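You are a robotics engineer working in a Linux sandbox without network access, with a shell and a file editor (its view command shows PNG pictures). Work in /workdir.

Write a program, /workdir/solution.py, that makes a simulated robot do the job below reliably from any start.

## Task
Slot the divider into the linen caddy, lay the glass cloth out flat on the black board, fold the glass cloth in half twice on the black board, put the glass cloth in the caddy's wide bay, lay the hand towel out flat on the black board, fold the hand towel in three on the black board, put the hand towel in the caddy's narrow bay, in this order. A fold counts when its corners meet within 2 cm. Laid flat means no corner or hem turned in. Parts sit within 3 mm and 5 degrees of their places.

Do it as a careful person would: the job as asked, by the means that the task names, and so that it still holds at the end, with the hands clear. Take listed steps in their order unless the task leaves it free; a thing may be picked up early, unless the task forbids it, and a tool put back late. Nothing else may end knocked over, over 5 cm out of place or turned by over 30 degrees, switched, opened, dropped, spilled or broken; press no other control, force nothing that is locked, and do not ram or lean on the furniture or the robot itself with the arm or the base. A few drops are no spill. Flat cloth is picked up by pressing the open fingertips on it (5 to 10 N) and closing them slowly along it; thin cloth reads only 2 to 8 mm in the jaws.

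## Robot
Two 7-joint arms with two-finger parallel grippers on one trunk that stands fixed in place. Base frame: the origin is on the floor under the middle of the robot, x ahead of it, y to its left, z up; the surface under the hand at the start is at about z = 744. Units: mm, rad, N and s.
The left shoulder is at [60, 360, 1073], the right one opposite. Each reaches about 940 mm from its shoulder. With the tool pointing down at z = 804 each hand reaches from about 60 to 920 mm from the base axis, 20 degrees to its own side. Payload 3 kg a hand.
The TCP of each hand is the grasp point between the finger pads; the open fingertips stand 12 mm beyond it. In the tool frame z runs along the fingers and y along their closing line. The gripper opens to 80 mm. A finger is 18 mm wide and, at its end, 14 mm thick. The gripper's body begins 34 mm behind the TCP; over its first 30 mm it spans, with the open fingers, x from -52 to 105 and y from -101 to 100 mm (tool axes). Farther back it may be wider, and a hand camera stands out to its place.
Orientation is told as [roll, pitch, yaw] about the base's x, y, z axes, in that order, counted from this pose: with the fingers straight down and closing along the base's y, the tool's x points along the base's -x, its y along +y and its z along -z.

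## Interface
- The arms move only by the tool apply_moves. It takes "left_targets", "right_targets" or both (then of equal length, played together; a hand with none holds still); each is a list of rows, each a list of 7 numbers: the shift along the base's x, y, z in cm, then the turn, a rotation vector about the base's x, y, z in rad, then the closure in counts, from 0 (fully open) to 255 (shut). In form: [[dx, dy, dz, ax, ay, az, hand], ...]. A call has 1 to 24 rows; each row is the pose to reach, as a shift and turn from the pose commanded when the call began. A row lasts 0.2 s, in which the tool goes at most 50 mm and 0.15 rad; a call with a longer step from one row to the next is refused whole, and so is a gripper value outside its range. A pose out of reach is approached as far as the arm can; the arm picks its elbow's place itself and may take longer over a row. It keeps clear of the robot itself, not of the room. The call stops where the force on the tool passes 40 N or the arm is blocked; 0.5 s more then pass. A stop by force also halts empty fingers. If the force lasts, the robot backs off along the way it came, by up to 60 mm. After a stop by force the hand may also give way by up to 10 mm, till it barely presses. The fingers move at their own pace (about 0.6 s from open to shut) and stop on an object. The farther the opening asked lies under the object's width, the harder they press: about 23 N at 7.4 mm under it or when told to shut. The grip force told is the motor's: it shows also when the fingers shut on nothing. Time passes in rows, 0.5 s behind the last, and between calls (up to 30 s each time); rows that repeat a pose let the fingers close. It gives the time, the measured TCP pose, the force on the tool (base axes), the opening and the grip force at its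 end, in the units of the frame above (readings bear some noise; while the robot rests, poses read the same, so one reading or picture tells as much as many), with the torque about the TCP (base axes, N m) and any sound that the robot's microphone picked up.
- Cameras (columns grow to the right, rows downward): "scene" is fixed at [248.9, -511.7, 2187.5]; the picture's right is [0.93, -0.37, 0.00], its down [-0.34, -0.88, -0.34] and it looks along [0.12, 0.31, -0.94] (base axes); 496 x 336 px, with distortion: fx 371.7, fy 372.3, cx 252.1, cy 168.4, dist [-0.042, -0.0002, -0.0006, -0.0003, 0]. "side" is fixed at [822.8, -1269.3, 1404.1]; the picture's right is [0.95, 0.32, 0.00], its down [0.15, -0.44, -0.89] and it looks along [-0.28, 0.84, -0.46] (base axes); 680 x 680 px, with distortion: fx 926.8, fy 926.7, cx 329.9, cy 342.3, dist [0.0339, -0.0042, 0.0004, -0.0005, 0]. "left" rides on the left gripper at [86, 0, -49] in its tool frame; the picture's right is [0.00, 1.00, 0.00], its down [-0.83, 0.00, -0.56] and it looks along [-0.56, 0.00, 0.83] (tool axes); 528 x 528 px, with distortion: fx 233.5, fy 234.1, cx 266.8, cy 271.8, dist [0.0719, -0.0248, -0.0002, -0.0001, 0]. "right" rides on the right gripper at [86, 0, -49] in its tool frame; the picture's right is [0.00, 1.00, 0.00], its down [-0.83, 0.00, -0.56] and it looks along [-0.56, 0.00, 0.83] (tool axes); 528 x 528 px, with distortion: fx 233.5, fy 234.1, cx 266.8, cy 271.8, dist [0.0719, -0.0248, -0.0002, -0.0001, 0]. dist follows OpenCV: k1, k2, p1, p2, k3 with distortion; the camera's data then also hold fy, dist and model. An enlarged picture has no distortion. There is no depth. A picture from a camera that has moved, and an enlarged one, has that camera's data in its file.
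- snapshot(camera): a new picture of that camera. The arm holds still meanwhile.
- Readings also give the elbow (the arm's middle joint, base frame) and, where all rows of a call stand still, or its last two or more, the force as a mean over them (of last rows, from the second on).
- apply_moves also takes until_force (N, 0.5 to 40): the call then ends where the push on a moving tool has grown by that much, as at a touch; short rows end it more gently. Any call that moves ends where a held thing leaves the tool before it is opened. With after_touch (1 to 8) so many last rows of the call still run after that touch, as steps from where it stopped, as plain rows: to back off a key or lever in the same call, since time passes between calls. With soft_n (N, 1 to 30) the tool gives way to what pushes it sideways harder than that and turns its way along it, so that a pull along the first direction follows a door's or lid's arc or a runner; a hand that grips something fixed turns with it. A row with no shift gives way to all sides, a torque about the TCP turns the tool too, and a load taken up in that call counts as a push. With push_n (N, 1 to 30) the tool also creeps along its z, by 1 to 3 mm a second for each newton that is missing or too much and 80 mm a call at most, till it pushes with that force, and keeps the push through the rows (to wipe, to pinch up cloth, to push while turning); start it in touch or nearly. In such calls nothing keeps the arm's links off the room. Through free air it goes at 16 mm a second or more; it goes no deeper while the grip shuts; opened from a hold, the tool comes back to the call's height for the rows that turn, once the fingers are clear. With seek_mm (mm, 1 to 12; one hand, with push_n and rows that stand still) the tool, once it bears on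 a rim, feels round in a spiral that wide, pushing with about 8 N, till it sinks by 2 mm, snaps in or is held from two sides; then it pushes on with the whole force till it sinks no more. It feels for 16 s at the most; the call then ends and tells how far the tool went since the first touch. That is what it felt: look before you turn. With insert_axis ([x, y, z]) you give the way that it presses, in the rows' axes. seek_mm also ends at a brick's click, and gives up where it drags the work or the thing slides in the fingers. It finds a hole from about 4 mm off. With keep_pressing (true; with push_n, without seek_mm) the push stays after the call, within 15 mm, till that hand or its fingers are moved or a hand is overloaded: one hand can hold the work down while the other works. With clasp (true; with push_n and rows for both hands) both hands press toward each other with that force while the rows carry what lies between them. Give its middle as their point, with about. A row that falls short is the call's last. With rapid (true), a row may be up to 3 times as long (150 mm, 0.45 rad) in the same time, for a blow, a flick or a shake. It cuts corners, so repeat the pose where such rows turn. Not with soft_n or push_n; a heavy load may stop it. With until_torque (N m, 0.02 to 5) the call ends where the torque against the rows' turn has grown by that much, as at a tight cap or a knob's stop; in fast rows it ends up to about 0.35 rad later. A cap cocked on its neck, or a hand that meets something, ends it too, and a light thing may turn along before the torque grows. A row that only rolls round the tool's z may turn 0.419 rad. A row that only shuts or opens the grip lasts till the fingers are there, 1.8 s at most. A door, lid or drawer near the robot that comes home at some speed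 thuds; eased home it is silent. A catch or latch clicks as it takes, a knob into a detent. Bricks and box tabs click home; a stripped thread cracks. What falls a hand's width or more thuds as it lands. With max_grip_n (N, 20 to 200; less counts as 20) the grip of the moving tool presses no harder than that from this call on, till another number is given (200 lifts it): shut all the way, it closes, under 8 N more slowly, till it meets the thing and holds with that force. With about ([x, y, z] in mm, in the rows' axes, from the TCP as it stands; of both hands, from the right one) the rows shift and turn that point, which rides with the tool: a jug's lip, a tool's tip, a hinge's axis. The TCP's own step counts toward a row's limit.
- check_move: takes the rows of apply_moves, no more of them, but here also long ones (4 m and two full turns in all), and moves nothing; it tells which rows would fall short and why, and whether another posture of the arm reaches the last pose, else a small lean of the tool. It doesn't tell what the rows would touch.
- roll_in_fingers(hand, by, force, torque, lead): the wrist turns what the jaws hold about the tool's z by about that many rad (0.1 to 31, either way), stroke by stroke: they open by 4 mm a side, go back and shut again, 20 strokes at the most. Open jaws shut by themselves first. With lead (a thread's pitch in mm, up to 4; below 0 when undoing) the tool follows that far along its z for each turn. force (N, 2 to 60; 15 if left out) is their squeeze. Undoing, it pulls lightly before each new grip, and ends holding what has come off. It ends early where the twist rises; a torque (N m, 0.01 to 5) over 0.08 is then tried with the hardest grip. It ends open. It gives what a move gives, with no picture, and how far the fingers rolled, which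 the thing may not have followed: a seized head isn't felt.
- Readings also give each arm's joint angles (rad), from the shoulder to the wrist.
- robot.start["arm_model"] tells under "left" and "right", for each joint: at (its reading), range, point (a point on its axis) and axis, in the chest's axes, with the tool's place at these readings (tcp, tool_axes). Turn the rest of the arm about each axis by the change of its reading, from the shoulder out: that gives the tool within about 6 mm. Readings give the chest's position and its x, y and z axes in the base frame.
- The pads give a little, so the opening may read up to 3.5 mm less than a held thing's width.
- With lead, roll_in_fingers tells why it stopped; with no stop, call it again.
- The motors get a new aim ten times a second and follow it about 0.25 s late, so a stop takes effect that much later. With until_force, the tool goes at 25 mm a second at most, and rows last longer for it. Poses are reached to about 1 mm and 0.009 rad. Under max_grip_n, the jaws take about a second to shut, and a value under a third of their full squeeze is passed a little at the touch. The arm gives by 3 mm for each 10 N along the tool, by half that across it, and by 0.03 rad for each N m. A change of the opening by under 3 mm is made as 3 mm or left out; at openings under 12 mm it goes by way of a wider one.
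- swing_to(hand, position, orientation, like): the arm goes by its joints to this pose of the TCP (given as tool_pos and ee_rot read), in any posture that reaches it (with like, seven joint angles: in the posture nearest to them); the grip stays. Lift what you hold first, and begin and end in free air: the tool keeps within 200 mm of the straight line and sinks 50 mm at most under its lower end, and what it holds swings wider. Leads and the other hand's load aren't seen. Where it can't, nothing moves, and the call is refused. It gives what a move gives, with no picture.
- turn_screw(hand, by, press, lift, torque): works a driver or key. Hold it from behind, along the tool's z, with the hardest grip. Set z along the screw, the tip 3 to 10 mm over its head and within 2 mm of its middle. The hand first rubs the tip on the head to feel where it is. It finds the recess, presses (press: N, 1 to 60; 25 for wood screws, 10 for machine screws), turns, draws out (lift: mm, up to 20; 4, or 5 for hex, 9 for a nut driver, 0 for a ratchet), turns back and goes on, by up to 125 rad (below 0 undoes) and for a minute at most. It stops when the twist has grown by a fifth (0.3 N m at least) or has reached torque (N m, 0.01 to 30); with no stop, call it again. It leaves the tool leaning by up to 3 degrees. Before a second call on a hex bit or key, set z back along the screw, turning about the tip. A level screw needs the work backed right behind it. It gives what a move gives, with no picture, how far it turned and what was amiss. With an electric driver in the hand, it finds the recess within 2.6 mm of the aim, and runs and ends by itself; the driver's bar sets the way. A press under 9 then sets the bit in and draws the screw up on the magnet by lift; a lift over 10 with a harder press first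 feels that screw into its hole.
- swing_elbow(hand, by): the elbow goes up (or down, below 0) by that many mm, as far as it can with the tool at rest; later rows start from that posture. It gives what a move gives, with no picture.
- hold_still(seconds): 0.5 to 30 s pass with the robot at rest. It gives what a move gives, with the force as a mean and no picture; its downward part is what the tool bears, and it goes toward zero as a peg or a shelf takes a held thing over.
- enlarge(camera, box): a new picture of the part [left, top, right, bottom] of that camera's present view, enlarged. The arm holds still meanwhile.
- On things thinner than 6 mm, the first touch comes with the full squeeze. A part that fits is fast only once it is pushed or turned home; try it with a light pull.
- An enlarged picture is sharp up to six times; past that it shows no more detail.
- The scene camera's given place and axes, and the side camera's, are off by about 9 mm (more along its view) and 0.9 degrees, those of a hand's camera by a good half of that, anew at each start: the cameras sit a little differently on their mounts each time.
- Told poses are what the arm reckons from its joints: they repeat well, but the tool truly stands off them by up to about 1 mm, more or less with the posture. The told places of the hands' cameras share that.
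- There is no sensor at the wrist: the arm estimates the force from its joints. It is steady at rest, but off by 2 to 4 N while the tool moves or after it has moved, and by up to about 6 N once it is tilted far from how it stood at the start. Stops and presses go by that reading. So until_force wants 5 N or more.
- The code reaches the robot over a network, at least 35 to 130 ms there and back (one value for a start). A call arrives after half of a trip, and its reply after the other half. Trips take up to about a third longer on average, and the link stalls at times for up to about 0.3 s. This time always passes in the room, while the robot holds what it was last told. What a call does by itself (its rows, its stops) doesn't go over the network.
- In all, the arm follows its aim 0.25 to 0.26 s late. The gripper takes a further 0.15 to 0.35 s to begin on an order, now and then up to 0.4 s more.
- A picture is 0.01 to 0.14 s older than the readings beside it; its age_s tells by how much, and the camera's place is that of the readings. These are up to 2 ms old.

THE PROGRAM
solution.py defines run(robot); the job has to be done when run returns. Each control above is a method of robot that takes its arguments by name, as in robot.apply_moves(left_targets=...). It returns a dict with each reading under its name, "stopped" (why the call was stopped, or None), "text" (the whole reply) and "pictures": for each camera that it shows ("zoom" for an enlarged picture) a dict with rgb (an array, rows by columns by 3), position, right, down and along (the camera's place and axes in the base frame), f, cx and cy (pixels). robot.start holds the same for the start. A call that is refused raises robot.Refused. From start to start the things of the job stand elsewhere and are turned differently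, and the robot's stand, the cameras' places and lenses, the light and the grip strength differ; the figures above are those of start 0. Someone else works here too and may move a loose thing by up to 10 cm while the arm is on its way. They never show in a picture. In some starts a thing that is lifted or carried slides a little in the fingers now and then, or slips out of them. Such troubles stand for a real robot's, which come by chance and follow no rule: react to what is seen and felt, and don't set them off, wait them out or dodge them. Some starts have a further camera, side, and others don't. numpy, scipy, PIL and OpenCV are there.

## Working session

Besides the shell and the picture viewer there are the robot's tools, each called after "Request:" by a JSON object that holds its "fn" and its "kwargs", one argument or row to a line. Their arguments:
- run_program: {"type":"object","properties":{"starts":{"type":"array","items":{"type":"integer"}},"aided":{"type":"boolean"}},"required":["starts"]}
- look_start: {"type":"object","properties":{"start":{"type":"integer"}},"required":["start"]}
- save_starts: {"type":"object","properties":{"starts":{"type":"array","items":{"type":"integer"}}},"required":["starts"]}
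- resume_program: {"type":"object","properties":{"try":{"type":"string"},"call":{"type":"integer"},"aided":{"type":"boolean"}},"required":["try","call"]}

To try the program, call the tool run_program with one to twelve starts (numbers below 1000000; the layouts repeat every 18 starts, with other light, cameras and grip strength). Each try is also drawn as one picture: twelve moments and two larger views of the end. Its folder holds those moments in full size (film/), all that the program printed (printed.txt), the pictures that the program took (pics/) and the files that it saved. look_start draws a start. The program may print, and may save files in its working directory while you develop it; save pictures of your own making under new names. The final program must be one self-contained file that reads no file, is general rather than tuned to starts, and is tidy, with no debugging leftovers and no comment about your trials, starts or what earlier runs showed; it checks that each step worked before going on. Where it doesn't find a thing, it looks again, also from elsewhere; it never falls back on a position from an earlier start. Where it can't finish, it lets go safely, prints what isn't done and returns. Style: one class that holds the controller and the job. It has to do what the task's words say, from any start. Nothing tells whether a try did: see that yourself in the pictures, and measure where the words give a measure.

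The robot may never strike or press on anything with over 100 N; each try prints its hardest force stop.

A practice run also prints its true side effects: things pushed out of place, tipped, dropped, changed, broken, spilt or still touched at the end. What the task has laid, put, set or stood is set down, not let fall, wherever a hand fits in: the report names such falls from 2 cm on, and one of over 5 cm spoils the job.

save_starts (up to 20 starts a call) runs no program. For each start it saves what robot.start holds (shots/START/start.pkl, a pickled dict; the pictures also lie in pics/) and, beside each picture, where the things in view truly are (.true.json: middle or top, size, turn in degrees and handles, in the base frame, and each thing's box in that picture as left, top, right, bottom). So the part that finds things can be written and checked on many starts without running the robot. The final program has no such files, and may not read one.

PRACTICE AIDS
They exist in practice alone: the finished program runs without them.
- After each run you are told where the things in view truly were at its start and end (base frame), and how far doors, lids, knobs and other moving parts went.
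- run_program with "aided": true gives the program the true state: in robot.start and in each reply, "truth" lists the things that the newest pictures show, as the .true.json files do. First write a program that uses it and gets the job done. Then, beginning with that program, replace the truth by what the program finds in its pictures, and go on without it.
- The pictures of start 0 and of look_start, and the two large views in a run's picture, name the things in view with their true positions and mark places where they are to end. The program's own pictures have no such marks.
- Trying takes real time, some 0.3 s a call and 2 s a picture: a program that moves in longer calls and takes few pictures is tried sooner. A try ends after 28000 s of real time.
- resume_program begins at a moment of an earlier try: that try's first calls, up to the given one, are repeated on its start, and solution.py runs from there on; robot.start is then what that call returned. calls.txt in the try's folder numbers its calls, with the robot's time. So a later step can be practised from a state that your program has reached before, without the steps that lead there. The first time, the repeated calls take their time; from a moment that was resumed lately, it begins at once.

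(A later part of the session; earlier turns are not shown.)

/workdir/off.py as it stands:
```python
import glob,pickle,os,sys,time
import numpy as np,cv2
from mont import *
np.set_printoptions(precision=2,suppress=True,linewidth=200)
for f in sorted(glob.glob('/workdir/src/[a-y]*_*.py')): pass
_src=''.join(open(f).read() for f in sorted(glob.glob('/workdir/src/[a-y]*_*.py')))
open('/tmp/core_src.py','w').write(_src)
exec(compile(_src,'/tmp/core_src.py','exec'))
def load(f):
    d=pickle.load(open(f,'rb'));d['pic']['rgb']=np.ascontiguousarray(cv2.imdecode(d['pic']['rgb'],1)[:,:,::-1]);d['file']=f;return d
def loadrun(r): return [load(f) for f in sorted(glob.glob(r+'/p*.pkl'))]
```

```bash
cd /workdir && cat src/f_spread.py src/g_fold.py src/h_stow.py exp/e16.py
```

```text
    # ------------------------------------------------------------------ spreading

    def room(self, xy, overhang=25.0):
        """How far points are from the caddy, the other cloth and from hanging too far over the table's edge."""
        gaps = [overhang - self.table.outside(xy), self.caddy.outside(xy)]
        return np.min(gaps + [self.heap.outside(xy)] if self.heap else gaps, axis=0)

    def strain(self, hand, xy):
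        """How far points on the table lie outside the ring in which a hand works upright."""
        span = np.linalg.norm(xy - self.shoulder[hand][:2], axis=-1)
        return np.maximum(span - 760, 0) + np.maximum(305 - span, 0)

    def pair_strain(self, left, right):
        """The same for both hands at once, and how far each is in the way of the other's arm."""
        total = 0.0
        for hand, own, other in (("left", left, right), ("right", right, left)):
            arm = own - self.shoulder[hand][:2]
            wrist = own - 220 * arm / np.linalg.norm(arm, axis=-1, keepdims=True)
            total += self.strain(hand, own) + 0.5 * np.maximum(190 - np.linalg.norm(other - wrist, axis=-1), 0)
        return total

    def plan_place(self, depth, width):
        """Where to lay a sheet: its first side leads away from the robot, and each hand reaches its two corners.

        Laid lengthwise it has to fit the board; laid crosswise, one of its ends should suit both hands.
        """
        ticks = np.arange(-200, 201, 5.0)
        middles = self.board.world(np.stack(np.meshgrid(ticks, ticks), -1).reshape(-1, 1, 2))
        best = None
        for turned in np.arange(-14, 17) * 0.05:
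            sheet = Frame(np.zeros(2), self.board.yaw + turned, np.array([depth, width]))
            corners = middles + sheet.corners()
            grips = middles + sheet._replace(size=sheet.size - (16, 2 * HEM_INSET)).corners()
            rim = np.concatenate([corners, (corners + np.roll(corners, 1, axis=1)) / 2], axis=1)
            overhang = self.board.outside(corners)
            room = np.concatenate([self.room(rim), self.room(corners[:, ::3] - 60 * sheet.axes[0], np.inf) + 30], axis=1)
            strain = np.concatenate([self.strain("right", grips[:, :2]), self.strain("left", grips[:, 2:])], axis=1)
            cost = ((strain ** 2).sum(axis=1) / 80 + 0.3 * np.maximum(60 - room, 0).max(axis=1)
                    + 0.03 * np.linalg.norm(middles[:, 0] - self.board.middle, axis=1))
            if depth > width:
                cost += (0.02 * np.maximum(overhang + 35, 0) ** 2 + 10 * np.maximum(overhang + 18, 0)).sum(axis=1)
                cost += 30 * abs(turned - 0.05) + 3 * np.maximum(np.abs(self.board.local(corners[:, ::3])[..., 1]) - 175, 0).sum(axis=1)
            else:
                cost += 0.002 * (np.maximum(overhang + 25, 0) ** 2).sum(axis=1) + 2 * np.maximum(50 - room, 0).sum(axis=1)
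                cost += np.min([self.pair_strain(grips[:, a], grips[:, a ^ 1]) for a in range(4)], axis=0) + 8 * abs(turned)
            if best is None or cost.min() < best[0]:
                best = cost.min(), sheet._replace(middle=middles[np.argmin(cost), 0])
        return best[1]

    def plan_trail(self, hand, length):
        """Where one hand starts and ends drawing the cloth out, so that each end comes to lie by one hand."""
        ticks = np.arange(-300, 301, 20.0)
        middles = self.board.world(np.stack(np.meshgrid(ticks, ticks), -1).reshape(-1, 1, 2))
        best = None
        for turned in np.arange(0, 8) * 0.1:
            way = SIDE[hand] * normal_of(heading(self.board.yaw + turned))
            line = middles + np.linspace(-length / 2, length / 2, 7)[:, None] * way
            start = line[:, 0] - 70 * way
            cost = (self.strain(hand, line[:, -1]) + self.strain(OTHER[hand], line[:, 0])
                    + 3 * np.maximum(np.linalg.norm(start - self.shoulder[hand][:2], axis=1) - 840, 0)
                    + np.maximum(150 - self.room(line), 0).sum(axis=1) / 2 + np.maximum(50 - self.room(start), 0)
                    + 0.2 * np.linalg.norm(middles[:, 0] - self.board.middle, axis=1) + 20 * turned)
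            k = np.argmin(cost)
            if best is None or cost[k] < best[0]:
                best = cost[k], start[k], line[k, -1]
        return best[1:]

    def set_down(self, hands, away=(0.0, 0.0)):
        """Lower what the hands still hold to the table, then let go."""
        if any(self.holds(h) and self.tcp(h)[2] > BOARD_Z + 60 for h in hands):
            self.move([{h: Pose(at_height(self.tcp(h), RIM_Z - 10)) for h in hands}], 35.0)
        self.let_go(hands, away)

    def trail(self, cloth, hand):
        """Lift the cloth by the tip that a hand holds and draw it out, so that a corner trails; returns where to."""
        length = np.hypot(cloth.long, cloth.short) - 20
        start, end = self.plan_trail(hand, length)
        top, pose = BOARD_Z + length + 20, self.pose(hand)
        twist = np.clip(pose.yaw - self.bearing(hand, pose.at), -1.2, 1.2)
        points = [at_height(0.8 * pose.at[:2] + 0.2 * start, top - 100), at_height(start, top), at_height(start, top - 40),
                  at_height(end + 0.15 * (start - end), BOARD_Z + 70), at_height(end, BOARD_Z + 22)]
        self.move([{hand: Pose(at, self.bearing(hand, at) + twist)} for at in points], 42.0)
        self.set_down([hand], 15 * unit(end - start))
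        return end + unit(start - end) * length / 2

    def plan_single(self, cloth, outline, tips):
        """How one hand best takes the tip that is likeliest a corner: the tip, its nip and the pose."""
        options = [((0.4 + tip.square + 0.5 * (tip.angle < 1.3) + 0.003 * np.linalg.norm(tip.at - outline.middle))
                    * np.exp(-0.3 * tip.misses - 0.25 * cost - 0.03 * abs(poses[hand].yaw - self.bearing(hand, tip.at))
                             - 0.002 * self.strain(hand, self.board.middle)), [tip], {hand: nip}, poses)
                   for tip in tips for nip in self.nips(cloth, outline, tip) for hand in HANDS
                   for cost, poses in self.pinch_stances({hand: nip}, cloth.layer)]
        if not options:
            raise Trouble("no part of the %s can be pinched" % cloth.name)
        return max(options, key=lambda option: option[0])[1:]

    def held_stance(self, points, yaws):
        """A stance for hands that hold cloth, with yaws as near to the wanted ones as the wrists allow."""
        twists = {h: SIDE[h] * (yaws[h] - self.bearing(h, points[h])) for h in points}
        return self.stance(points, {h: yaws[h] + SIDE[h] * (np.clip(twists[h], YAW_RANGE[0] + 0.05, YAW_RANGE[1] - 0.05) - twists[h])
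                                    for h in points})

    def plan_hang(self, poses, stretch, place):
        """The stages from two pinches up till the cloth hangs free, those that lay it on a place, and their cost.

        It is laid away from the robot, and dragged a little as it touches, which turns its lowest hem out.
        """
        first = {h: fingertips(poses[h])[:2] for h in HANDS}
        centre, across = (first["left"] + first["right"]) / 2, first["left"] - first["right"]
        swing = wrap(place.yaw + np.pi / 2 - angle_of(across))
        drop, end = place.size[0] - HEM_LIP, place.size[0] / 2 - HEM_LIP

        def stage(middle, z, share=1.0):
            half = (np.linalg.norm(across) + share * stretch) / 2 * heading(angle_of(across) + share * swing)
            return self.held_stance({h: at_height(middle + SIDE[h] * half, BOARD_Z + z) for h in HANDS},
                                    {h: poses[h].yaw + share * swing for h in HANDS})

        for drag in (100.0, 75.0, 50.0, 30.0, 10.0):
            touch = end - drop - drag - 10
            start = place.world([(touch - 25, SIDE[h] * place.size[1] / 2) for h in HANDS])
            if (start[:, 0].min() > 215 and all(np.linalg.norm(xy - self.shoulder[h][:2]) > 240 for h, xy in zip(HANDS, start))
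                    and stage(start.mean(axis=0), drop + 30) and stage(place.world((touch, 0)), drop)):
                break
        up = [stage(centre + share * (start.mean(axis=0) - centre), rise * (drop + 30), share)
              for share, rise in ((0.0, 0.25), (0.15, 0.65), (0.4, 0.9), (0.7, 1.0), (1.0, 1.0))]
        down = [stage(place.world((x, 0)), z)
                for x, z in ((touch, drop), (touch + 45 + drag, drop - 45), (end - 45, 36), (end, 7))]
        if not all(up + down):
            return None, None, np.inf
        wrung = max(abs(poses[h].yaw + swing - last[h].yaw) for h in HANDS for last in down)
        return up, down, 1.5 * wrung + 0.3 * abs(swing) + (100 - drag) / 200

    def plan_pair(self, cloth, outline, tips, length, place):
        """How to hang the cloth by two tips that are at most a length apart, and lay it on a place; or None."""
        choices = []
        for left, right in (tips, tips[::-1]):
            across = unit(left.at - right.at)
            if abs(wrap(angle_of(across) - np.pi / 2)) < 2.0:
                choices += [({"left": a, "right": b}, across) for a in self.nips(cloth, outline, left, -across)
                            for b in self.nips(cloth, outline, right, across)]
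        slack = np.clip(length - np.linalg.norm(tips[0].at - tips[1].at), 0, 15)
        best = None
        for nips, across in sorted(choices, key=lambda choice: sum(nip.cost for nip in choice[0].values())):
            if best and sum(nip.cost for nip in nips.values()) > best.cost - 0.3:
                break
            gathered = sum(0.3 * nip.opening * abs(nip.closing @ across) for nip in nips.values())
            for cost, poses in self.pinch_stances(nips, cloth.layer):
                if best is None or cost < best.cost:
                    up, down, awkward = self.plan_hang(poses, slack - gathered, place)
                    cost += awkward + max(60 - self.arm_gap(poses), 0) / 40
                    if up and (best is None or cost < best.cost):
                        best = Hang(cost, tips, nips, poses, up, down, place)
        return best

    def hang_out(self, cloth, plan):
        """Lift the cloth by the two tips that the hands hold and lay it down; returns where it is then."""
        if not self.move(plan.up) and all(map(self.holds, HANDS)):
            self.dbg("taut")
            self.move(plan.down, 34.0)
        holding = [h for h in HANDS if self.holds(h)]
        if len(holding) == 1 and self.tcp(holding[0])[2] > TRAVEL_Z:
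            self.move([{OTHER[holding[0]]: self.rest_pose(OTHER[holding[0]])}])
            return self.trail(cloth, holding[0])
        where = (self.tcp("left") + self.tcp("right"))[:2] / 2 - 0.45 * plan.place.size[0] * plan.place.axes[0]
        self.log("laid", plan.place, [(self.width(h), np.linalg.norm(self.pose(h).lean)) for h in HANDS])
        self.set_down(HANDS, 12 * plan.place.axes[0])
        return where if holding else None

    def flat_corners(self, cloth, outline):
        """The cloth's corners if it lies flat with all its corners and hems out, else None."""
        corners, blunt = outline.corners(self.board.yaw)
        sides = side_lengths(corners)
        errors = sides - np.roll([cloth.long, cloth.short] * 2, int(sides[0] < sides[1]))
        skew = np.linalg.norm(corners[0] - corners[2]) - np.linalg.norm(corners[1] - corners[3])
        self.log("flat?", errors, skew, blunt, outline.strays(corners), outline.area / cloth.long / cloth.short, self.board.outside(outline.points).max())
        if (-15 < errors.min() and errors.max() < 22 and abs(skew) < 20 and blunt < 7 and outline.strays(corners) < 18
                and outline.area > 0.95 * cloth.long * cloth.short):
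            return corners
        return None

    def likely_hems(self, cloth, outline, tips):
        """Pairs of tips that a whole, uncovered hem seems to join: (likelihood, the two tips, the hem's length)."""
        oblong = outline.area > 0.72 * cloth.long * cloth.short

        def corner_like(tip):
            least = 0.6 if tip.angle < 1.4 else 0.35 if tip.angle < 1.8 else 0.25 if oblong else 0.08
            return (least + (1 - least) * tip.square) * np.exp(-0.3 * tip.misses)

        for one, two in combinations(tips, 2):
            for length in (cloth.short, cloth.long):
                error = np.linalg.norm(one.at - two.at) - length
                leeway = 25 if error > 0 else 25 + 18 * (2 - one.square - two.square)
                odds = corner_like(one) * corner_like(two) * np.exp(-(error / leeway) ** 2)
                if odds > 0.02:
                    shown = trace_edge(outline.view, one.at, two.at, BOARD_Z + cloth.layer, 8)[1]
                    odds *= np.exp(-np.sum(~shown) / 6)
                    if odds > (0.02 if oblong else 0.1):
                        yield odds, (one, two), length

    def best_hang(self, cloth, outline, pairs):
        """The most promising way to hang the cloth, of pairs as likely_hems gives them; or None."""
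        places, best = {}, (0.0, None)
        for odds, tips, length in sorted(pairs, key=lambda pair: -pair[0]):
            if odds > best[0]:
                if length not in places:
                    places[length] = self.plan_place(cloth.long if length == cloth.short else cloth.short, min(length, cloth.long + 50))
                plan = self.plan_pair(cloth, outline, tips, length, places[length])
                self.log("option", odds, [t.at for t in tips], length, plan and plan.cost)
                if plan and odds * np.exp(-0.15 * plan.cost) > best[0]:
                    best = odds * np.exp(-0.15 * plan.cost), plan
        return best[1]

    def spread(self, cloth, near=None):
        """Lay a cloth out flat on the board, where it can be folded; returns the plan of the first fold.

        A heap is drawn out by one tip and then stretched between its two ends, which bares a hem. Hung by the
        corners of a bare hem, the cloth falls open; the last time, that is a short hem.
        """
        shunned, trailed, most_open, stalled = [], False, 0.0, 0
        for attempt in range(self.tries):
            outline = self.find_cloth(cloth, near)
            corners = self.flat_corners(cloth, outline)
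            tips = [tip._replace(misses=sum(count for at, count in shunned if np.linalg.norm(tip.at - at) < 60))
                    for tip in outline.tips()]
            self.dbg("look", outline=outline.points, tips=[(t.at, unit(t.edges[0] + t.edges[1]), t.square) for t in tips], cloth=cloth.name)
            if corners is not None and self.board.outside(outline.points).max() < 0:
                plan = self.plan_first_fold(cloth, corners)
                if plan:
                    return plan
            share = outline.area / (cloth.long * cloth.short)
            stalled = 0 if share > min(1.05 * most_open, 0.8) else stalled + 1
            most_open = max(most_open, share)
            pairs = [(odds * (1.0 if length == cloth.short else 0.5), pair, length)
                     for odds, pair, length in self.likely_hems(cloth, outline, tips) if stalled < 2]
            if trailed:
                ends = sorted(combinations(tips, 2), key=lambda p: -np.linalg.norm(p[0].at - p[1].at) - 25 * (p[0].square + p[1].square))
                pairs += [(odds, pair, np.hypot(cloth.long, cloth.short)) for odds, pair in zip((0.2, 0.12), ends)]
            hang = self.best_hang(cloth, outline, pairs)
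            tried, nips, poses = hang[1:4] if hang else self.plan_single(cloth, outline, tips)
            self.dbg("pair", nips={h: tuple(n) for h, n in nips.items()})
            if self.travel(self.over(nips, poses, 70)) or not self.pinch(nips, poses, 4.0 if share > 0.7 else 9.0,
                                                                         (30 if hang else 100) * UP):
                shunned, near = shunned + [(tip.at, 1.0) for tip in tried], outline.middle
            elif hang:
                shunned, near, trailed = [(at, 0.4) for at in hang.place.corners()[1:3]], self.hang_out(cloth, hang), False
            else:
                shunned, near, trailed, most_open = [], self.trail(cloth, *nips), True, 0.0
        raise Trouble("the %s would not lie flat" % cloth.name)

    # ------------------------------------------------------------------ folding

    def arch_stages(self, arch):
        """The stages over the fold, halfway down, just short of the goals, and on them; None for one out of reach."""
        for back, up, tilt in ((0.95 * arch.rise, 0.92 * arch.rise, arch.peek), (0.45 * arch.rise, 0.6 * arch.rise, arch.peek),
                               (14.0, 14.0, arch.peek), (0.0, 0.0, 0.0)):
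            points = {h: goal + at_height(-back * arch.way, up) for h, goal in arch.goals.items()}
            yield self.stance(points, arch.yaws, lean=lean_toward(tilt * arch.way))

    def plan_fold(self, cloth, corners, side, short_of, layers, pulls):
        """How to fold one side of a cloth over to short_of mm before the opposite side; None if it can't be done.

        As reach may call for, the lifted cloth is first pulled back by one of some distances.
        """
        ends = np.roll(corners, -side, axis=0)
        way = unit(ends[2] + ends[3] - ends[0] - ends[1])
        length = (ends[2] + ends[3] - ends[0] - ends[1]) @ way / 2
        rise = (length - short_of) / 2 - HEM_LIP
        z = BOARD_Z + (2 * layers - 1) * cloth.layer + HEM_FOOT
        margin = max(self.board.outside(corners).max(), -12)
        best = None
        for order in ((0, 1), (1, 0)):
            moving, fixed = ({h: ends[k if held else 3 - k] for h, k in zip(HANDS, order)} for held in (True, False))
            across = unit(moving["left"] - moving["right"])
            if abs(wrap(angle_of(across) - 1.25)) > 1.7:
                continue
            nips = {h: Nip.at_edge(moving[h] - SIDE[h] * (HEM_INSET + 6 * (layers - 1)) * across, unit(fixed[h] - moving[h]),
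                                   cloth.bite + 6 * (layers - 1), layers * cloth.layer) for h in HANDS}
            offsets = {h: (nips[h].at - moving[h]) @ normal_of(way) * normal_of(way) - (short_of + HEM_LIP + 6 * (layers - 1)) * way
                       for h in HANDS}
            for (cost, poses), pull in product(self.pinch_stances(nips, layers * cloth.layer), pulls):
                yaws = {h: poses[h].yaw for h in HANDS}
                cost += pull / 200 + 0.1 * sum(SIDE[h] * heading(yaws[h]) @ across for h in HANDS)
                far = {h: fixed[h] - max(PINCH_DRAW, pull) * way for h in HANDS}
                after = Frame.around([at - back * way for at in far.values() for back in (0, (length + short_of) / 2)], angle_of(way))
                if best and cost > best.cost or pull and self.board.outside(after.corners()).max() > margin:
                    continue
                arch = Arch({h: at_height(far[h] + offsets[h], z) for h in HANDS}, way, rise, yaws, 0.3 * (short_of > 0))
                beyond = self.stance({h: arch.goals[h] + at_height(45 * way, -12.0) for h in HANDS}, yaws)
                ahead = 0.45 * rise - pull / 1.2 if pull else 0.7 * rise
                lift = beyond and self.stance({h: at_height(nips[h].at + ahead * way, z + 0.85 * rise) for h in HANDS}, yaws)
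                if lift and all(self.arch_stages(arch)):
                    cost += 2 * sum(np.linalg.norm(pose.lean) for pose in beyond.values())
                    if best is None or cost < best.cost:
                        best = Fold(cost, nips, poses, lift, arch, far, after)
        return best

    def plan_second_fold(self, cloth, corners, step=25.0):
        """The best second fold; the corners are those of a Frame whose first side runs the way of the first fold."""
        sides, layers = ((0, 2), 2) if cloth is GLASS_CLOTH else ((1,), 1)
        plans = [self.plan_fold(cloth, corners, side, 0.0, layers, np.arange(0, 301, step)) for side in sides]
        return min(filter(None, plans), key=lambda plan: plan.cost, default=None)

    def plan_first_fold(self, cloth, corners):
        """The best fold across a flat cloth's length that a second one can follow; None if there is none."""
        short_of = 0.0 if cloth is GLASS_CLOTH else cloth.long / 3
        options = []
        for side, pull in product(np.argsort(side_lengths(corners))[:2], np.arange(0, 201, 50.0)):
            first = self.plan_fold(cloth, corners, side, short_of, 1, [pull])
            if first is None or any(cost < first.cost + 0.4 for cost, _ in options):
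                continue
            seconds = [self.plan_second_fold(cloth, first.after.corners() + slip * first.arch.way, 50.0) for slip in (0, 25)]
            self.log("first fold?", side, pull, first and first.cost, *[second and second.cost for second in seconds])
            if seconds[0]:
                options.append((first.cost + (seconds[1].cost if seconds[1] else seconds[0].cost + 3), first))
        return min(options, key=lambda option: option[0])[1] if options else None

    def corner_shift(self, hand, cloth, expected, way, across):
        """How far from where it is expected a hand's camera sees a corner, ahead and to the left; nan if unseen."""
        view = self.picture(hand)
        view.last_row = 0.3
        return corner_seen(view, cloth, self.board, expected, np.array([way, SIDE[hand] * across])) * (1, SIDE[hand])

    def fold(self, cloth, plan, height):
        """Carry two corners over, steering by the two that stay, which lie at a height. False if it hasn't taken them up."""
        arch, way = plan.arch, plan.arch.way
        across = normal_of(way) * np.sign(normal_of(way) @ (plan.far["left"] - plan.far["right"]))
        offsets = {h: at_height(plan.far[h], BOARD_Z + height) - arch.goals[h] for h in HANDS}
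        if self.travel(self.over(plan.nips, plan.poses, 70)):
            return False
        self.dbg("fold hover", nips={h: tuple(n) for h, n in plan.nips.items()})
        if not self.pinch(plan.nips, plan.poses, 4.0, at_height(8 * way, 25)):
            return False
        stages = list(self.arch_stages(arch))
        for look in range(4):
            self.move(stages[1:3] if look else [plan.lift, stages[0]], 24.0)
            seen = np.array([self.corner_shift(h, cloth, arch.goals[h] + offsets[h], way, across) for h in HANDS])
            self.dbg("fold top", seen=seen.tolist(), far={h: arch.goals[h] + offsets[h] for h in HANDS}, way=way, across=across)
            ahead, aside = np.nan_to_num(np.where(np.isnan(seen), seen[::-1], seen)).T
            arch = arch._replace(goals={h: arch.goals[h] + at_height(ahead[k] * way + aside.mean() * across, 0.0)
                                        for k, h in enumerate(HANDS)})
            stages = [new or old for new, old in zip(self.arch_stages(arch), stages)]
            if look and ahead.max() < 10:
                break
        self.move(stages[3:], 15.0)
        self.dbg("fold down", at=[fingertips(self.pose(h)) for h in HANDS], way=way, w=[self.width(h) for h in HANDS])
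        self.lay_hem(HANDS, way)
        return True

    def measure(self, cloth, frame):
        """The outline and the corners of a folded cloth that lies about a footprint."""
        outline = self.find_cloth(cloth, frame.middle, 380.0)
        corners, blunt = outline.corners(frame.yaw)
        self.dbg("look", outline=outline.points, cloth=cloth.name, sides=side_lengths(corners), blunt=blunt, corners=corners.round().tolist())
        return outline, corners

    # ------------------------------------------------------------------ stowing

    def bay(self, cloth):
        """The floor of the wide bay for the glass cloth, of the narrow one for the towel."""
        side = np.sign(self.slot) * (-1 if cloth is GLASS_CLOTH else 1)
        inner = CADDY_SIZE / 2 - CADDY_WALL
        near, far = self.slot + side * DIVIDER_SIZE[1] / 2, side * inner[1]
        return Frame(self.caddy.world((0, (near + far) / 2)), self.caddy.yaw, np.array([2 * inner[0], abs(far - near)]))

    def plan_carry(self, hand, packet, thickness, bay, depth=40.0, gap=18.0):
        """How to take a folded cloth by one end and lay it along a bay: the nip, its poses and the stages."""
        tail = packet.size[0] - depth
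        options = []
        for out, way in product((packet.axes[0], -packet.axes[0]), (bay.axes[0], -bay.axes[0])):
            nip = Nip.at_edge(packet.middle + packet.size[0] / 2 * out, -out, depth, thickness, gap)
            foot = bay.middle - (packet.size[0] / 2 + 12) * way
            path = [(nip.at - 0.45 * tail * out, BOARD_Z + 0.75 * tail, 0.0), (nip.at - 0.8 * tail * out, RIM_Z + tail + 25, 0.0),
                    (foot + 20 * way, RIM_Z + tail + 25, 1.0), (foot + 20 * way, CADDY_FLOOR_Z + tail - 10, 1.0),
                    (foot + (tail - 40) * way, CADDY_FLOOR_Z + 55, 1.0), (foot + tail * way, CADDY_FLOOR_Z + thickness + 4, 1.0)]
            for (cost, poses), laps in product(self.pinch_stances({hand: nip}, thickness), (-1, 0, 1)):
                swing = wrap(angle_of(way) - angle_of(out)) + 2 * np.pi * laps
                stages = [self.stance({hand: at_height(xy, z)}, {hand: poses[hand].yaw + share * swing}) for xy, z, share in path]
                if all(stages):
                    cost += 0.15 * abs(swing) + sum(np.linalg.norm(stage[hand].lean) for stage in stages + stages[-1:] * 3) / 2
                    options.append((cost, {hand: nip}, poses, stages, way))
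        return min(options, key=lambda option: option[0], default=None)
VAR=0
class Exp(Dev):
    fine=False;watch=['right']
    def shot(s,tag):
        c=s.tcp('right');s.zoom(c-[0,0,min(90,(c[2]-760))],130);s.dbg('see',what=tag,w=s.width('right'),at=fingertips(s.pose('right')))
    def main(s):
        s.restore();c=(GLASS_CLOTH,HAND_TOWEL)[VAR//10];s.cur=c.name;h='right';v=VAR%10
        o=s.find_cloth(c,s.board.middle,380.);P=Frame.around(o.points);P=P.facing(P.yaw+np.pi/2*np.argmax(P.size));s.dbg('look',outline=o.points)
        k=P.local(s.own(c.name).mean(0));bay=s.bay(c);th=c.layer*1.8
        hem=P.axes[0]*np.sign(k[0]);out=[hem,-hem,-hem,hem,-P.axes[1]*np.sign(k[1]),hem][v];L=P.size[int(v==4)]
        edge=P.middle+L/2*out
        nip=[Nip.at_edge(edge,-out,32,th),Nip.at_edge(edge,-out,40,th),Nip(edge-52*out,-out,70.,0.,0.),Nip(P.middle,-out,80.,0.,0.),Nip.at_edge(edge,-out,40,th),Nip(edge-52*out,-out,70.,0.,0.)][v]
        ways=[w*bay.axes[int(v==4)] for w in(1,-1)];way=max(ways,key=lambda w:w@out);swing=wrap(angle_of(way)-angle_of(out))
        poses=min(s.pinch_stances({h:nip},th),key=lambda o:abs(o[1][h].yaw-.3))[1];yaw=poses[h].yaw;nips={h:nip}
        s.dbg('pair',nips={h:tuple(nip)});s.travel(s.over(nips,poses,70));s.pinch(nips,poses,9.,at_height(-8*out*(v!=3),30));s.shot('pinched');s.jaws([h])
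        S=lambda *path:[s.stance({h:at_height(xy,z)},{h:yaw+share*swing}) for xy,z,share in path]
        F=CADDY_FLOOR_Z
        if v==3:
            s.move(S((nip.at,RIM_Z+100,0)),20.);s.shot('up');s.move(S((bay.middle,RIM_Z+100,1),(bay.middle,F+70,1)),25.);s.shot('over');s.move(S((bay.middle,F+8,1)),12.);s.shot('down')
            s.grip([h],[0,0,80,80,80],push_n=4.);s.move([s.shifted([h],110*UP)])
        else:
            lip=[29,35,52,0,35,52][v];tail=L-[12,20,85,0,20,85][v];foot=bay.middle-L/2*way
            s.move(S((nip.at-.45*tail*out,BOARD_Z+.75*tail,0),(nip.at-.8*tail*out,RIM_Z+tail+25,0)),30.);s.shot('up')
            s.move(S((foot-5*way,RIM_Z+tail+25,1),(foot-5*way,F+tail+8,1)),30.);s.shot('over')
            end=bay.middle+(L/2-lip)*way
            s.move(S((foot+50*way,F+tail-25,1),(end-20*way,F+45,1),(end,F+(8 if lip==52 else 22),1)),20.);s.shot('down')
            if lip==52: s.grip([h],[0,0,70,70,70],push_n=4.);s.move([s.shifted([h],110*UP)])
            else: s.lay_hem([h],way)
        w=s.look(h,bay.middle,330);s.enlarged(h,w,bay.corners(),F,20);C=s.own(c.name);s.dbg('stowed',d=[round(np.linalg.norm(a-b)) for a,b in combinations(C,2)])
```

Request:
{"fn": "resume_program", "kwargs": {
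  "try": "029_start27",
  "call": 185,
  "aided": true
}}

```text
start 27: the program ran to its end; ended at 333 s after 23 calls; force stops 0; side effects: none; picture: runs/030_start27/film.png
truly, at the start (base frame, mm): divider middle [741.0, -730.0, 766.0], turned 18.0 degrees; glass cloth middle [471.0, 39.0, 774.0], its own corners [[492.0, 18.0, 741.0], [493.0, -76.0, 757.0], [534.0, 0.0, 755.0], [405.0, 177.0, 741.0]], 16% lying open; black board top [575.0, -322.0, 744.0], turned -90.0 degrees; caddy's wide bay top [480.0, -836.0, 746.0], turned -90.0 degrees; hand towel middle [689.0, 56.0, 761.0], its own corners [[715.0, 52.0, 743.0], [744.0, -43.0, 765.0], [772.0, 33.0, 761.0], [710.0, 181.0, 746.0]], 31% lying open; caddy's narrow bay top [480.0, -651.0, 746.0], turned -90.0 degrees; linen caddy middle [480.0, -755.0, 767.0], turned -90.0 degrees
truly, at the end (base frame, mm): divider middle [485.0, -734.0, 772.0], turned 91.0 degrees; glass cloth middle [493.0, -826.0, 761.0], its own corners [[548.0, -767.0, 747.0], [581.0, -902.0, 759.0], [592.0, -920.0, 752.0], [592.0, -906.0, 747.0]], 23% lying open; black board top [575.0, -322.0, 744.0], turned -90.0 degrees; caddy's wide bay top [485.0, -838.0, 746.0], turned -89.0 degrees; hand towel middle [689.0, 56.0, 761.0], its own corners [[715.0, 52.0, 743.0], [744.0, -43.0, 765.0], [772.0, 33.0, 761.0], [710.0, 181.0, 746.0]], 31% lying open; caddy's narrow bay top [483.0, -653.0, 746.0], turned -89.0 degrees; linen caddy middle [485.0, -757.0, 767.0], turned -89.0 degrees
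```

```bash
cd /workdir && cat runs/030_start27/log.txt | cut -c1-300; ls runs/030_start27; cat pv.py pk.py; cat v.sh mk.sh
```

```text
[3 305|5] DBG look {} [[610, -315, 745], [587, -317, 759], [607, -330, 752], [610, -316, 746]] 0.26
[3 305|5] DBG pair {} [[610, -315, 745], [587, -317, 759], [607, -330, 752], [610, -316, 746]] 0.26
[6 313|27] pinched [('right', True, np.float64(4.110582444243505), 3.1, 42.0, np.float64(6.3))]
[7 314|32] lifted [3.1]
[9 314|37] DBG see {'what': 'pinched', 'w': 3.1, 'at': array([ 583.4, -249.3,  777.6])} [[625, -311, 745], [583, -316, 783], [592, -332, 789], [604, -316, 788]] 0.26
[12 317|59] DBG see {'what': 'up', 'w': 3.1, 'at': array([ 422.1, -276.4, 1035.1])} [[479, -164, 885], [407, -335, 1031], [404, -351, 1034], [434, -345, 1040]] 0.11
[14 322|89] DBG see {'what': 'over', 'w': 3.1, 'at': array([ 358.7, -836.5,  970.3])} [[385, -722, 815], [334, -891, 965], [328, -907, 966], [356, -907, 973]] 0.11
[16 326|119] DBG see {'what': 'down', 'w': 3.1, 'at': array([ 563.4, -837.1,  768.8])} [[531, -764, 747], [548, -901, 773], [556, -920, 773], [567, -906, 766]] 0.22
[23 333|150] DBG stowed {'d': [139, 159, 146, 22, 17, 15]} [[548, -767, 747], [581, -902, 759], [592, -920, 752], [592, -906, 747]] 0.23
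[23 333|150] END
calls.txt
d0003_look.pkl
d0003_pair.pkl
d0009_see.pkl
d0012_see.pkl
d0014_see.pkl
d0016_see.pkl
d0023_stowed.pkl
film
film.png
log.txt
p0002.pkl
p0003.pkl
p0008.pkl
p0009.pkl
p0010.pkl
p0012.pkl
p0014.pkl
p0016.pkl
p0022.pkl
p0023.pkl
pics
printed.txt
solution.py
texts.txt
from off import *
# pv.py cols size cam(s) run [lo hi]: raw pictures
ims=[];lab=[]
S=int(sys.argv[2]);lo,hi=(int(sys.argv[5]),int(sys.argv[6])) if len(sys.argv)>5 else (0,9999)
for run in sorted(glob.glob('runs/'+sys.argv[4])):
    for f in sorted(glob.glob(run+'/p*.pkl')):
        if not lo<=int(f[-8:-4])<=hi:continue
        p=load(f)
        if p['cam'] not in sys.argv[3]:continue
        im=p['pic']['rgb'];im=np.clip(im*(110/im.mean()),0,255).astype(np.uint8)
        ims.append(cv2.resize(im,None,fx=S/max(im.shape),fy=S/max(im.shape),interpolation=cv2.INTER_AREA));lab.append(run.split('start')[-1]+':'+f[-8:-4].lstrip('0'))
save('view/a.png',montage(ims,int(sys.argv[1]),1,lab));print(len(ims))
from off import *
# pk.py cols size run:n,n,n run:n ...
ims=[];lab=[];S=int(sys.argv[2])
for a in sys.argv[3:]:
    r,ns=a.split(':')
    for n in ns.split(','):
        fs=[f for f in sorted(glob.glob(glob.glob('runs/'+r+('' if 'start' in r else '_*'))[0]+'/p*.pkl')) if int(f[-8:-4])<=int(n)]
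        im=load(fs[-1])['pic']['rgb'];im=(255*(im/255.)**.75).astype(np.uint8)
        ims.append(cv2.resize(im,None,fx=S/max(im.shape),fy=S/max(im.shape),interpolation=cv2.INTER_AREA));lab.append(r.replace('_start','/')+':'+n)
save('view/a.png',montage(ims,int(sys.argv[1]),1,lab))
#!/bin/bash
sed -i "s/^VAR=.*/VAR=$2/" exp/$1.py; ./mk.sh $1
#!/bin/bash
# mk.sh exp  -> dev build ; mk.sh -> final
cd /workdir
if [ -n "$1" ]; then cat src/[a-y]*_*.py src/dev.py exp/ctx.py exp/$1.py > solution.py; else cat src/[a-z]*_*.py > solution.py; fi
python3 -m py_compile solution.py; date
```

```bash
cd /workdir && python3 pk.py 4 380 030:3,9,10,12,14,16,23 && ./v.sh e16 1
```

```text
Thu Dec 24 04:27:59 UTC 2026
```

View /workdir/view/a.png

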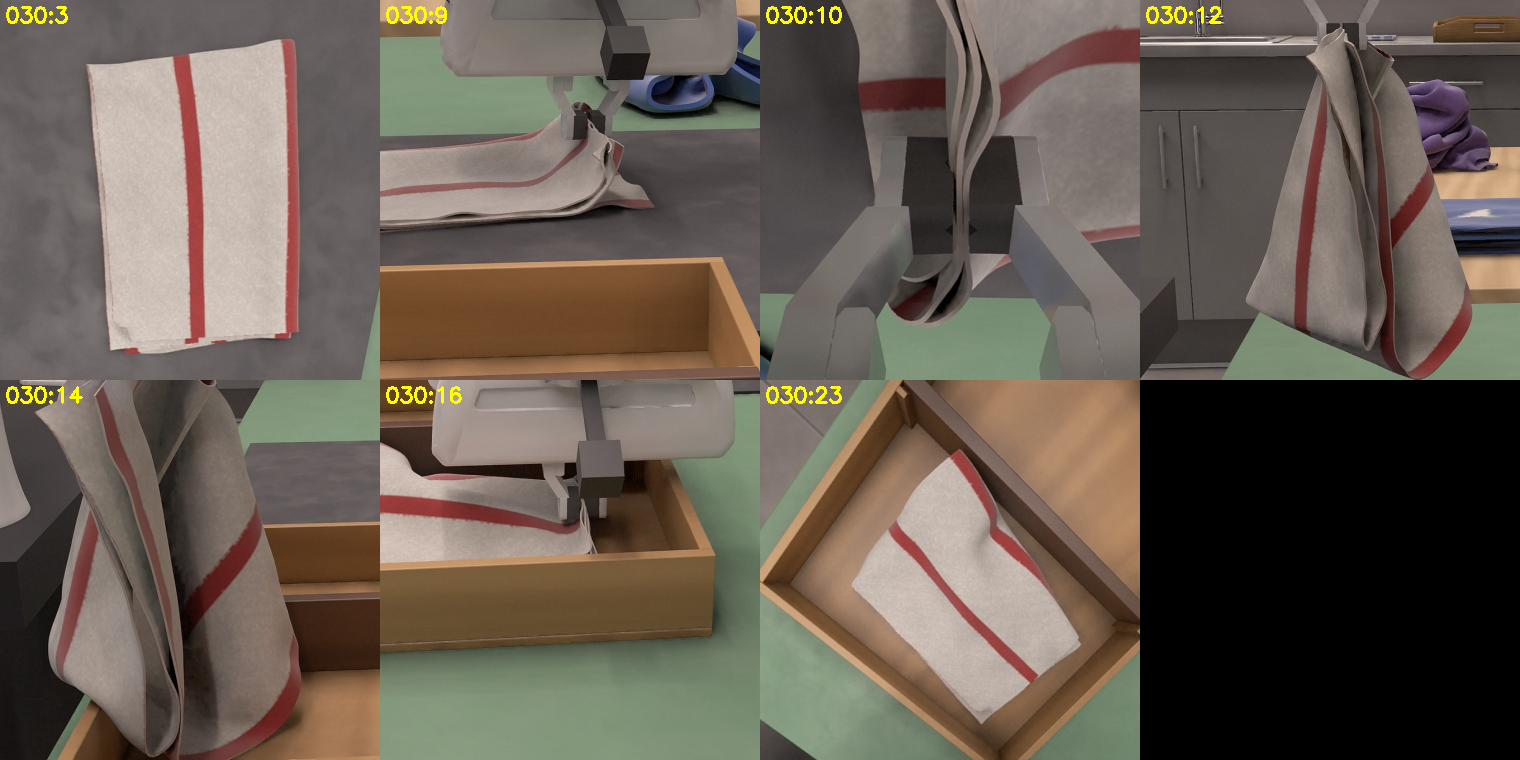

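Request:
{"fn": "resume_program", "kwargs": {
  "try": "029_start27",
  "call": 185,
  "aided": true
}}

```text
start 27: the program ran to its end; ended at 337 s after 23 calls; force stops 0; side effects: none; picture: runs/031_start27/film.png
truly, at the start (base frame, mm): divider middle [741.0, -730.0, 766.0], turned 18.0 degrees; glass cloth middle [471.0, 39.0, 774.0], its own corners [[492.0, 18.0, 741.0], [493.0, -76.0, 757.0], [534.0, 0.0, 755.0], [405.0, 177.0, 741.0]], 16% lying open; black board top [575.0, -322.0, 744.0], turned -90.0 degrees; caddy's wide bay top [480.0, -836.0, 746.0], turned -90.0 degrees; hand towel middle [689.0, 56.0, 761.0], its own corners [[715.0, 52.0, 743.0], [744.0, -43.0, 765.0], [772.0, 33.0, 761.0], [710.0, 181.0, 746.0]], 31% lying open; caddy's narrow bay top [480.0, -651.0, 746.0], turned -90.0 degrees; linen caddy middle [480.0, -755.0, 767.0], turned -90.0 degrees
truly, at the end (base frame, mm): divider middle [477.0, -733.0, 772.0], turned 90.0 degrees; glass cloth middle [489.0, -818.0, 765.0], its own corners [[502.0, -728.0, 809.0], [553.0, -888.0, 780.0], [525.0, -886.0, 756.0], [583.0, -726.0, 807.0]], 25% lying open; black board top [575.0, -322.0, 744.0], turned -90.0 degrees; caddy's wide bay top [476.0, -836.0, 746.0], turned -90.0 degrees; hand towel middle [689.0, 56.0, 761.0], its own corners [[715.0, 52.0, 743.0], [744.0, -43.0, 765.0], [772.0, 33.0, 761.0], [710.0, 181.0, 746.0]], 31% lying open; caddy's narrow bay top [477.0, -651.0, 746.0], turned -90.0 degrees; linen caddy middle [477.0, -755.0, 767.0], turned -90.0 degrees
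```

```bash
cd /workdir && ./v.sh e16 2
```

```text
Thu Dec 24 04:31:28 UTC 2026
```

Request:
{"fn": "resume_program", "kwargs": {
  "try": "029_start27",
  "call": 185,
  "aided": true
}}

```text
start 27: the program ran to its end; ended at 333 s after 21 calls; force stops 0; side effects: none; picture: runs/032_start27/film.png
truly, at the start (base frame, mm): divider middle [741.0, -730.0, 766.0], turned 18.0 degrees; glass cloth middle [471.0, 39.0, 774.0], its own corners [[492.0, 18.0, 741.0], [493.0, -76.0, 757.0], [534.0, 0.0, 755.0], [405.0, 177.0, 741.0]], 16% lying open; black board top [575.0, -322.0, 744.0], turned -90.0 degrees; caddy's wide bay top [480.0, -836.0, 746.0], turned -90.0 degrees; hand towel middle [689.0, 56.0, 761.0], its own corners [[715.0, 52.0, 743.0], [744.0, -43.0, 765.0], [772.0, 33.0, 761.0], [710.0, 181.0, 746.0]], 31% lying open; caddy's narrow bay top [480.0, -651.0, 746.0], turned -90.0 degrees; linen caddy middle [480.0, -755.0, 767.0], turned -90.0 degrees
truly, at the end (base frame, mm): divider middle [479.0, -733.0, 772.0], turned 90.0 degrees; glass cloth middle [472.0, -830.0, 754.0], its own corners [[576.0, -870.0, 747.0], [538.0, -871.0, 768.0], [566.0, -915.0, 759.0], [579.0, -878.0, 747.0]], 25% lying open; black board top [575.0, -322.0, 744.0], turned -90.0 degrees; caddy's wide bay top [478.0, -836.0, 746.0], turned -90.0 degrees; hand towel middle [689.0, 56.0, 761.0], its own corners [[715.0, 52.0, 743.0], [744.0, -43.0, 765.0], [772.0, 33.0, 761.0], [710.0, 181.0, 746.0]], 31% lying open; caddy's narrow bay top [478.0, -651.0, 746.0], turned -90.0 degrees; linen caddy middle [478.0, -755.0, 767.0], turned -90.0 degrees
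```

```bash
cd /workdir && ./v.sh e16 3
```

```text
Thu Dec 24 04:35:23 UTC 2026
```

Request:
{"fn": "resume_program", "kwargs": {
  "try": "029_start27",
  "call": 185,
  "aided": true
}}

```text
start 27: the program ran to its end; ended at 335 s after 22 calls; force stops 0; side effects: none; picture: runs/033_start27/film.png
truly, at the start (base frame, mm): divider middle [741.0, -730.0, 766.0], turned 18.0 degrees; glass cloth middle [471.0, 39.0, 774.0], its own corners [[492.0, 18.0, 741.0], [493.0, -76.0, 757.0], [534.0, 0.0, 755.0], [405.0, 177.0, 741.0]], 16% lying open; black board top [575.0, -322.0, 744.0], turned -90.0 degrees; caddy's wide bay top [480.0, -836.0, 746.0], turned -90.0 degrees; hand towel middle [689.0, 56.0, 761.0], its own corners [[715.0, 52.0, 743.0], [744.0, -43.0, 765.0], [772.0, 33.0, 761.0], [710.0, 181.0, 746.0]], 31% lying open; caddy's narrow bay top [480.0, -651.0, 746.0], turned -90.0 degrees; linen caddy middle [480.0, -755.0, 767.0], turned -90.0 degrees
truly, at the end (base frame, mm): divider middle [479.0, -733.0, 772.0], turned 90.0 degrees; glass cloth middle [452.0, -832.0, 762.0], its own corners [[458.0, -886.0, 747.0], [532.0, -883.0, 747.0], [438.0, -904.0, 747.0], [450.0, -883.0, 748.0]], 17% lying open; black board top [575.0, -322.0, 744.0], turned -90.0 degrees; caddy's wide bay top [478.0, -836.0, 746.0], turned -90.0 degrees; hand towel middle [689.0, 56.0, 761.0], its own corners [[715.0, 52.0, 743.0], [744.0, -43.0, 765.0], [772.0, 33.0, 761.0], [710.0, 181.0, 746.0]], 31% lying open; caddy's narrow bay top [478.0, -651.0, 746.0], turned -90.0 degrees; linen caddy middle [478.0, -755.0, 767.0], turned -90.0 degrees
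```

```bash
cd /workdir && ./v.sh e16 4
```

```text
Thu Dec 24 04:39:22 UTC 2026
```

Request:
{"fn": "resume_program", "kwargs": {
  "try": "029_start27",
  "call": 185,
  "aided": true
}}

```text
start 27: the program ran to its end; ended at 332 s after 23 calls; force stops 0; side effects: none; picture: runs/034_start27/film.png
truly, at the start (base frame, mm): divider middle [741.0, -730.0, 766.0], turned 18.0 degrees; glass cloth middle [471.0, 39.0, 774.0], its own corners [[492.0, 18.0, 741.0], [493.0, -76.0, 757.0], [534.0, 0.0, 755.0], [405.0, 177.0, 741.0]], 16% lying open; black board top [575.0, -322.0, 744.0], turned -90.0 degrees; caddy's wide bay top [480.0, -836.0, 746.0], turned -90.0 degrees; hand towel middle [689.0, 56.0, 761.0], its own corners [[715.0, 52.0, 743.0], [744.0, -43.0, 765.0], [772.0, 33.0, 761.0], [710.0, 181.0, 746.0]], 31% lying open; caddy's narrow bay top [480.0, -651.0, 746.0], turned -90.0 degrees; linen caddy middle [480.0, -755.0, 767.0], turned -90.0 degrees
truly, at the end (base frame, mm): divider middle [479.0, -716.0, 772.0], turned 90.0 degrees; glass cloth middle [478.0, -814.0, 763.0], its own corners [[472.0, -898.0, 747.0], [529.0, -879.0, 766.0], [480.0, -907.0, 756.0], [484.0, -898.0, 747.0]], 17% lying open; black board top [575.0, -322.0, 744.0], turned -90.0 degrees; caddy's wide bay top [479.0, -819.0, 746.0], turned -90.0 degrees; hand towel middle [689.0, 56.0, 761.0], its own corners [[715.0, 52.0, 743.0], [744.0, -43.0, 765.0], [772.0, 33.0, 761.0], [710.0, 181.0, 746.0]], 31% lying open; caddy's narrow bay top [478.0, -634.0, 746.0], turned -90.0 degrees; linen caddy middle [478.0, -738.0, 767.0], turned -90.0 degrees
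```

```bash
cd /workdir && for r in 031 032 033 034; do grep -E 'pinched|see|stowed' runs/${r}_start27/log.txt | cut -c1-220; done; python3 pk.py 6 310 031:9,10,12,14,16,23 032:9,10,12,14,16,23 033:9,10,12,14,16,23 034:9,10,12,14,16,23
```

```text
[6 317|47] pinched [('right', True, np.float64(3.408237046528143), 4.9, 8.1, np.float64(5.5))]
[9 317|57] DBG see {'what': 'pinched', 'w': 4.2, 'at': array([ 396.7, -279.8,  776.7])} [[588, -316, 745], [550, -317, 759], [586, -331, 753], [588, -317, 746]] 0.25
[12 321|83] DBG see {'what': 'up', 'w': 4.2, 'at': array([ 553.5, -255.4, 1029.4])} [[528, -211, 760], [589, -289, 861], [574, -326, 840], [518, -234, 749]] 0.11
[14 326|110] DBG see {'what': 'over', 'w': 4.2, 'at': array([ 597.6, -836.5,  963.2])} [[514, -714, 778], [640, -858, 796], [584, -884, 771], [582, -713, 758]] 0.15
[16 330|135] DBG see {'what': 'down', 'w': 4.2, 'at': array([ 398.5, -835.8,  767.5])} [[507, -729, 810], [567, -885, 779], [535, -880, 760], [586, -722, 810]] 0.23
[23 336|157] DBG stowed {'d': [170, 168, 81, 37, 167, 178]} [[502, -728, 809], [553, -888, 780], [525, -886, 756], [583, -726, 807]] 0.25
[6 314|32] pinched [('right', False, np.float64(3.400389996319518), 10.5, 42.1, np.float64(7.5))]
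[9 315|43] DBG see {'what': 'pinched', 'w': 5.9, 'at': array([ 435.5, -275.3,  776.7])} [[592, -315, 745], [546, -303, 759], [589, -330, 752], [591, -316, 746]] 0.2
[12 318|70] DBG see {'what': 'up', 'w': 5.9, 'at': array([ 540.8, -257.7,  961.1])} [[543, -285, 774], [566, -272, 843], [582, -304, 807], [552, -294, 790]] 0.07
[14 323|119] DBG see {'what': 'over', 'w': 5.6, 'at': array([ 596.5, -836.7,  895.1])} [[588, -865, 747], [619, -849, 776], [622, -897, 747], [587, -868, 747]] 0.08
[16 326|148] DBG see {'what': 'down', 'w': 5.6, 'at': array([ 417.1, -837. ,  755.5])} [[575, -870, 748], [535, -871, 768], [563, -915, 755], [578, -879, 747]] 0.22
[21 333|184] DBG stowed {'d': [43, 48, 9, 53, 47, 41]} [[576, -870, 747], [538, -871, 768], [566, -915, 759], [579, -878, 747]] 0.25
[6 316|59] pinched [('right', False, np.float64(4.100317998203536), 6.3, 11.0, np.float64(6.9))]
[9 317|72] DBG see {'what': 'pinched', 'w': 5.9, 'at': array([ 488.7, -266.9,  776. ])} [[588, -304, 745], [548, -313, 758], [577, -325, 752], [581, -305, 747]] 0.18
[12 320|94] DBG see {'what': 'up', 'w': 5.9, 'at': array([ 489.7, -266.6,  895. ])} [[507, -308, 777], [527, -315, 843], [531, -321, 810], [509, -308, 793]] 0.07
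[15 327|139] DBG see {'what': 'over', 'w': 5.2, 'at': array([ 478. , -836.5,  816.4])} [[491, -884, 747], [507, -892, 765], [479, -909, 749], [483, -884, 749]] 0.08
[17 329|158] DBG see {'what': 'down', 'w': 5.2, 'at': array([ 478.2, -837.7,  757.5])} [[477, -886, 747], [506, -890, 747], [459, -906, 747], [468, -884, 748]] 0.12
[22 335|186] DBG stowed {'d': [74, 27, 9, 96, 82, 24]} [[458, -886, 747], [532, -883, 747], [438, -904, 747], [450, -883, 748]] 0.17
[6 312|27] pinched [('right', True, np.float64(3.106557393986236), 9.1, 42.0, np.float64(7.1))]
[9 314|41] DBG see {'what': 'pinched', 'w': 3.1, 'at': array([ 479.6, -203.9,  775.7])} [[607, -298, 745], [573, -293, 759], [604, -313, 753], [606, -299, 746]] 0.23
[12 316|59] DBG see {'what': 'up', 'w': 3.1, 'at': array([ 496.6, -312.6,  967.7])} [[523, -269, 800], [535, -324, 839], [534, -295, 795], [531, -281, 801]] 0.09
[14 323|94] DBG see {'what': 'over', 'w': 3.1, 'at': array([ 477.9, -925.6,  901.3])} [[486, -919, 747], [522, -966, 776], [490, -934, 766], [496, -934, 758]] 0.11
[16 326|116] DBG see {'what': 'down', 'w': 3.1, 'at': array([ 478.2, -788.3,  768.2])} [[472, -924, 747], [522, -910, 788], [475, -929, 757], [485, -924, 747]] 0.16
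[23 332|145] DBG stowed {'d': [63, 15, 12, 57, 52, 13]} [[472, -898, 747], [529, -879, 766], [480, -907, 756], [484, -898, 747]] 0.17
```

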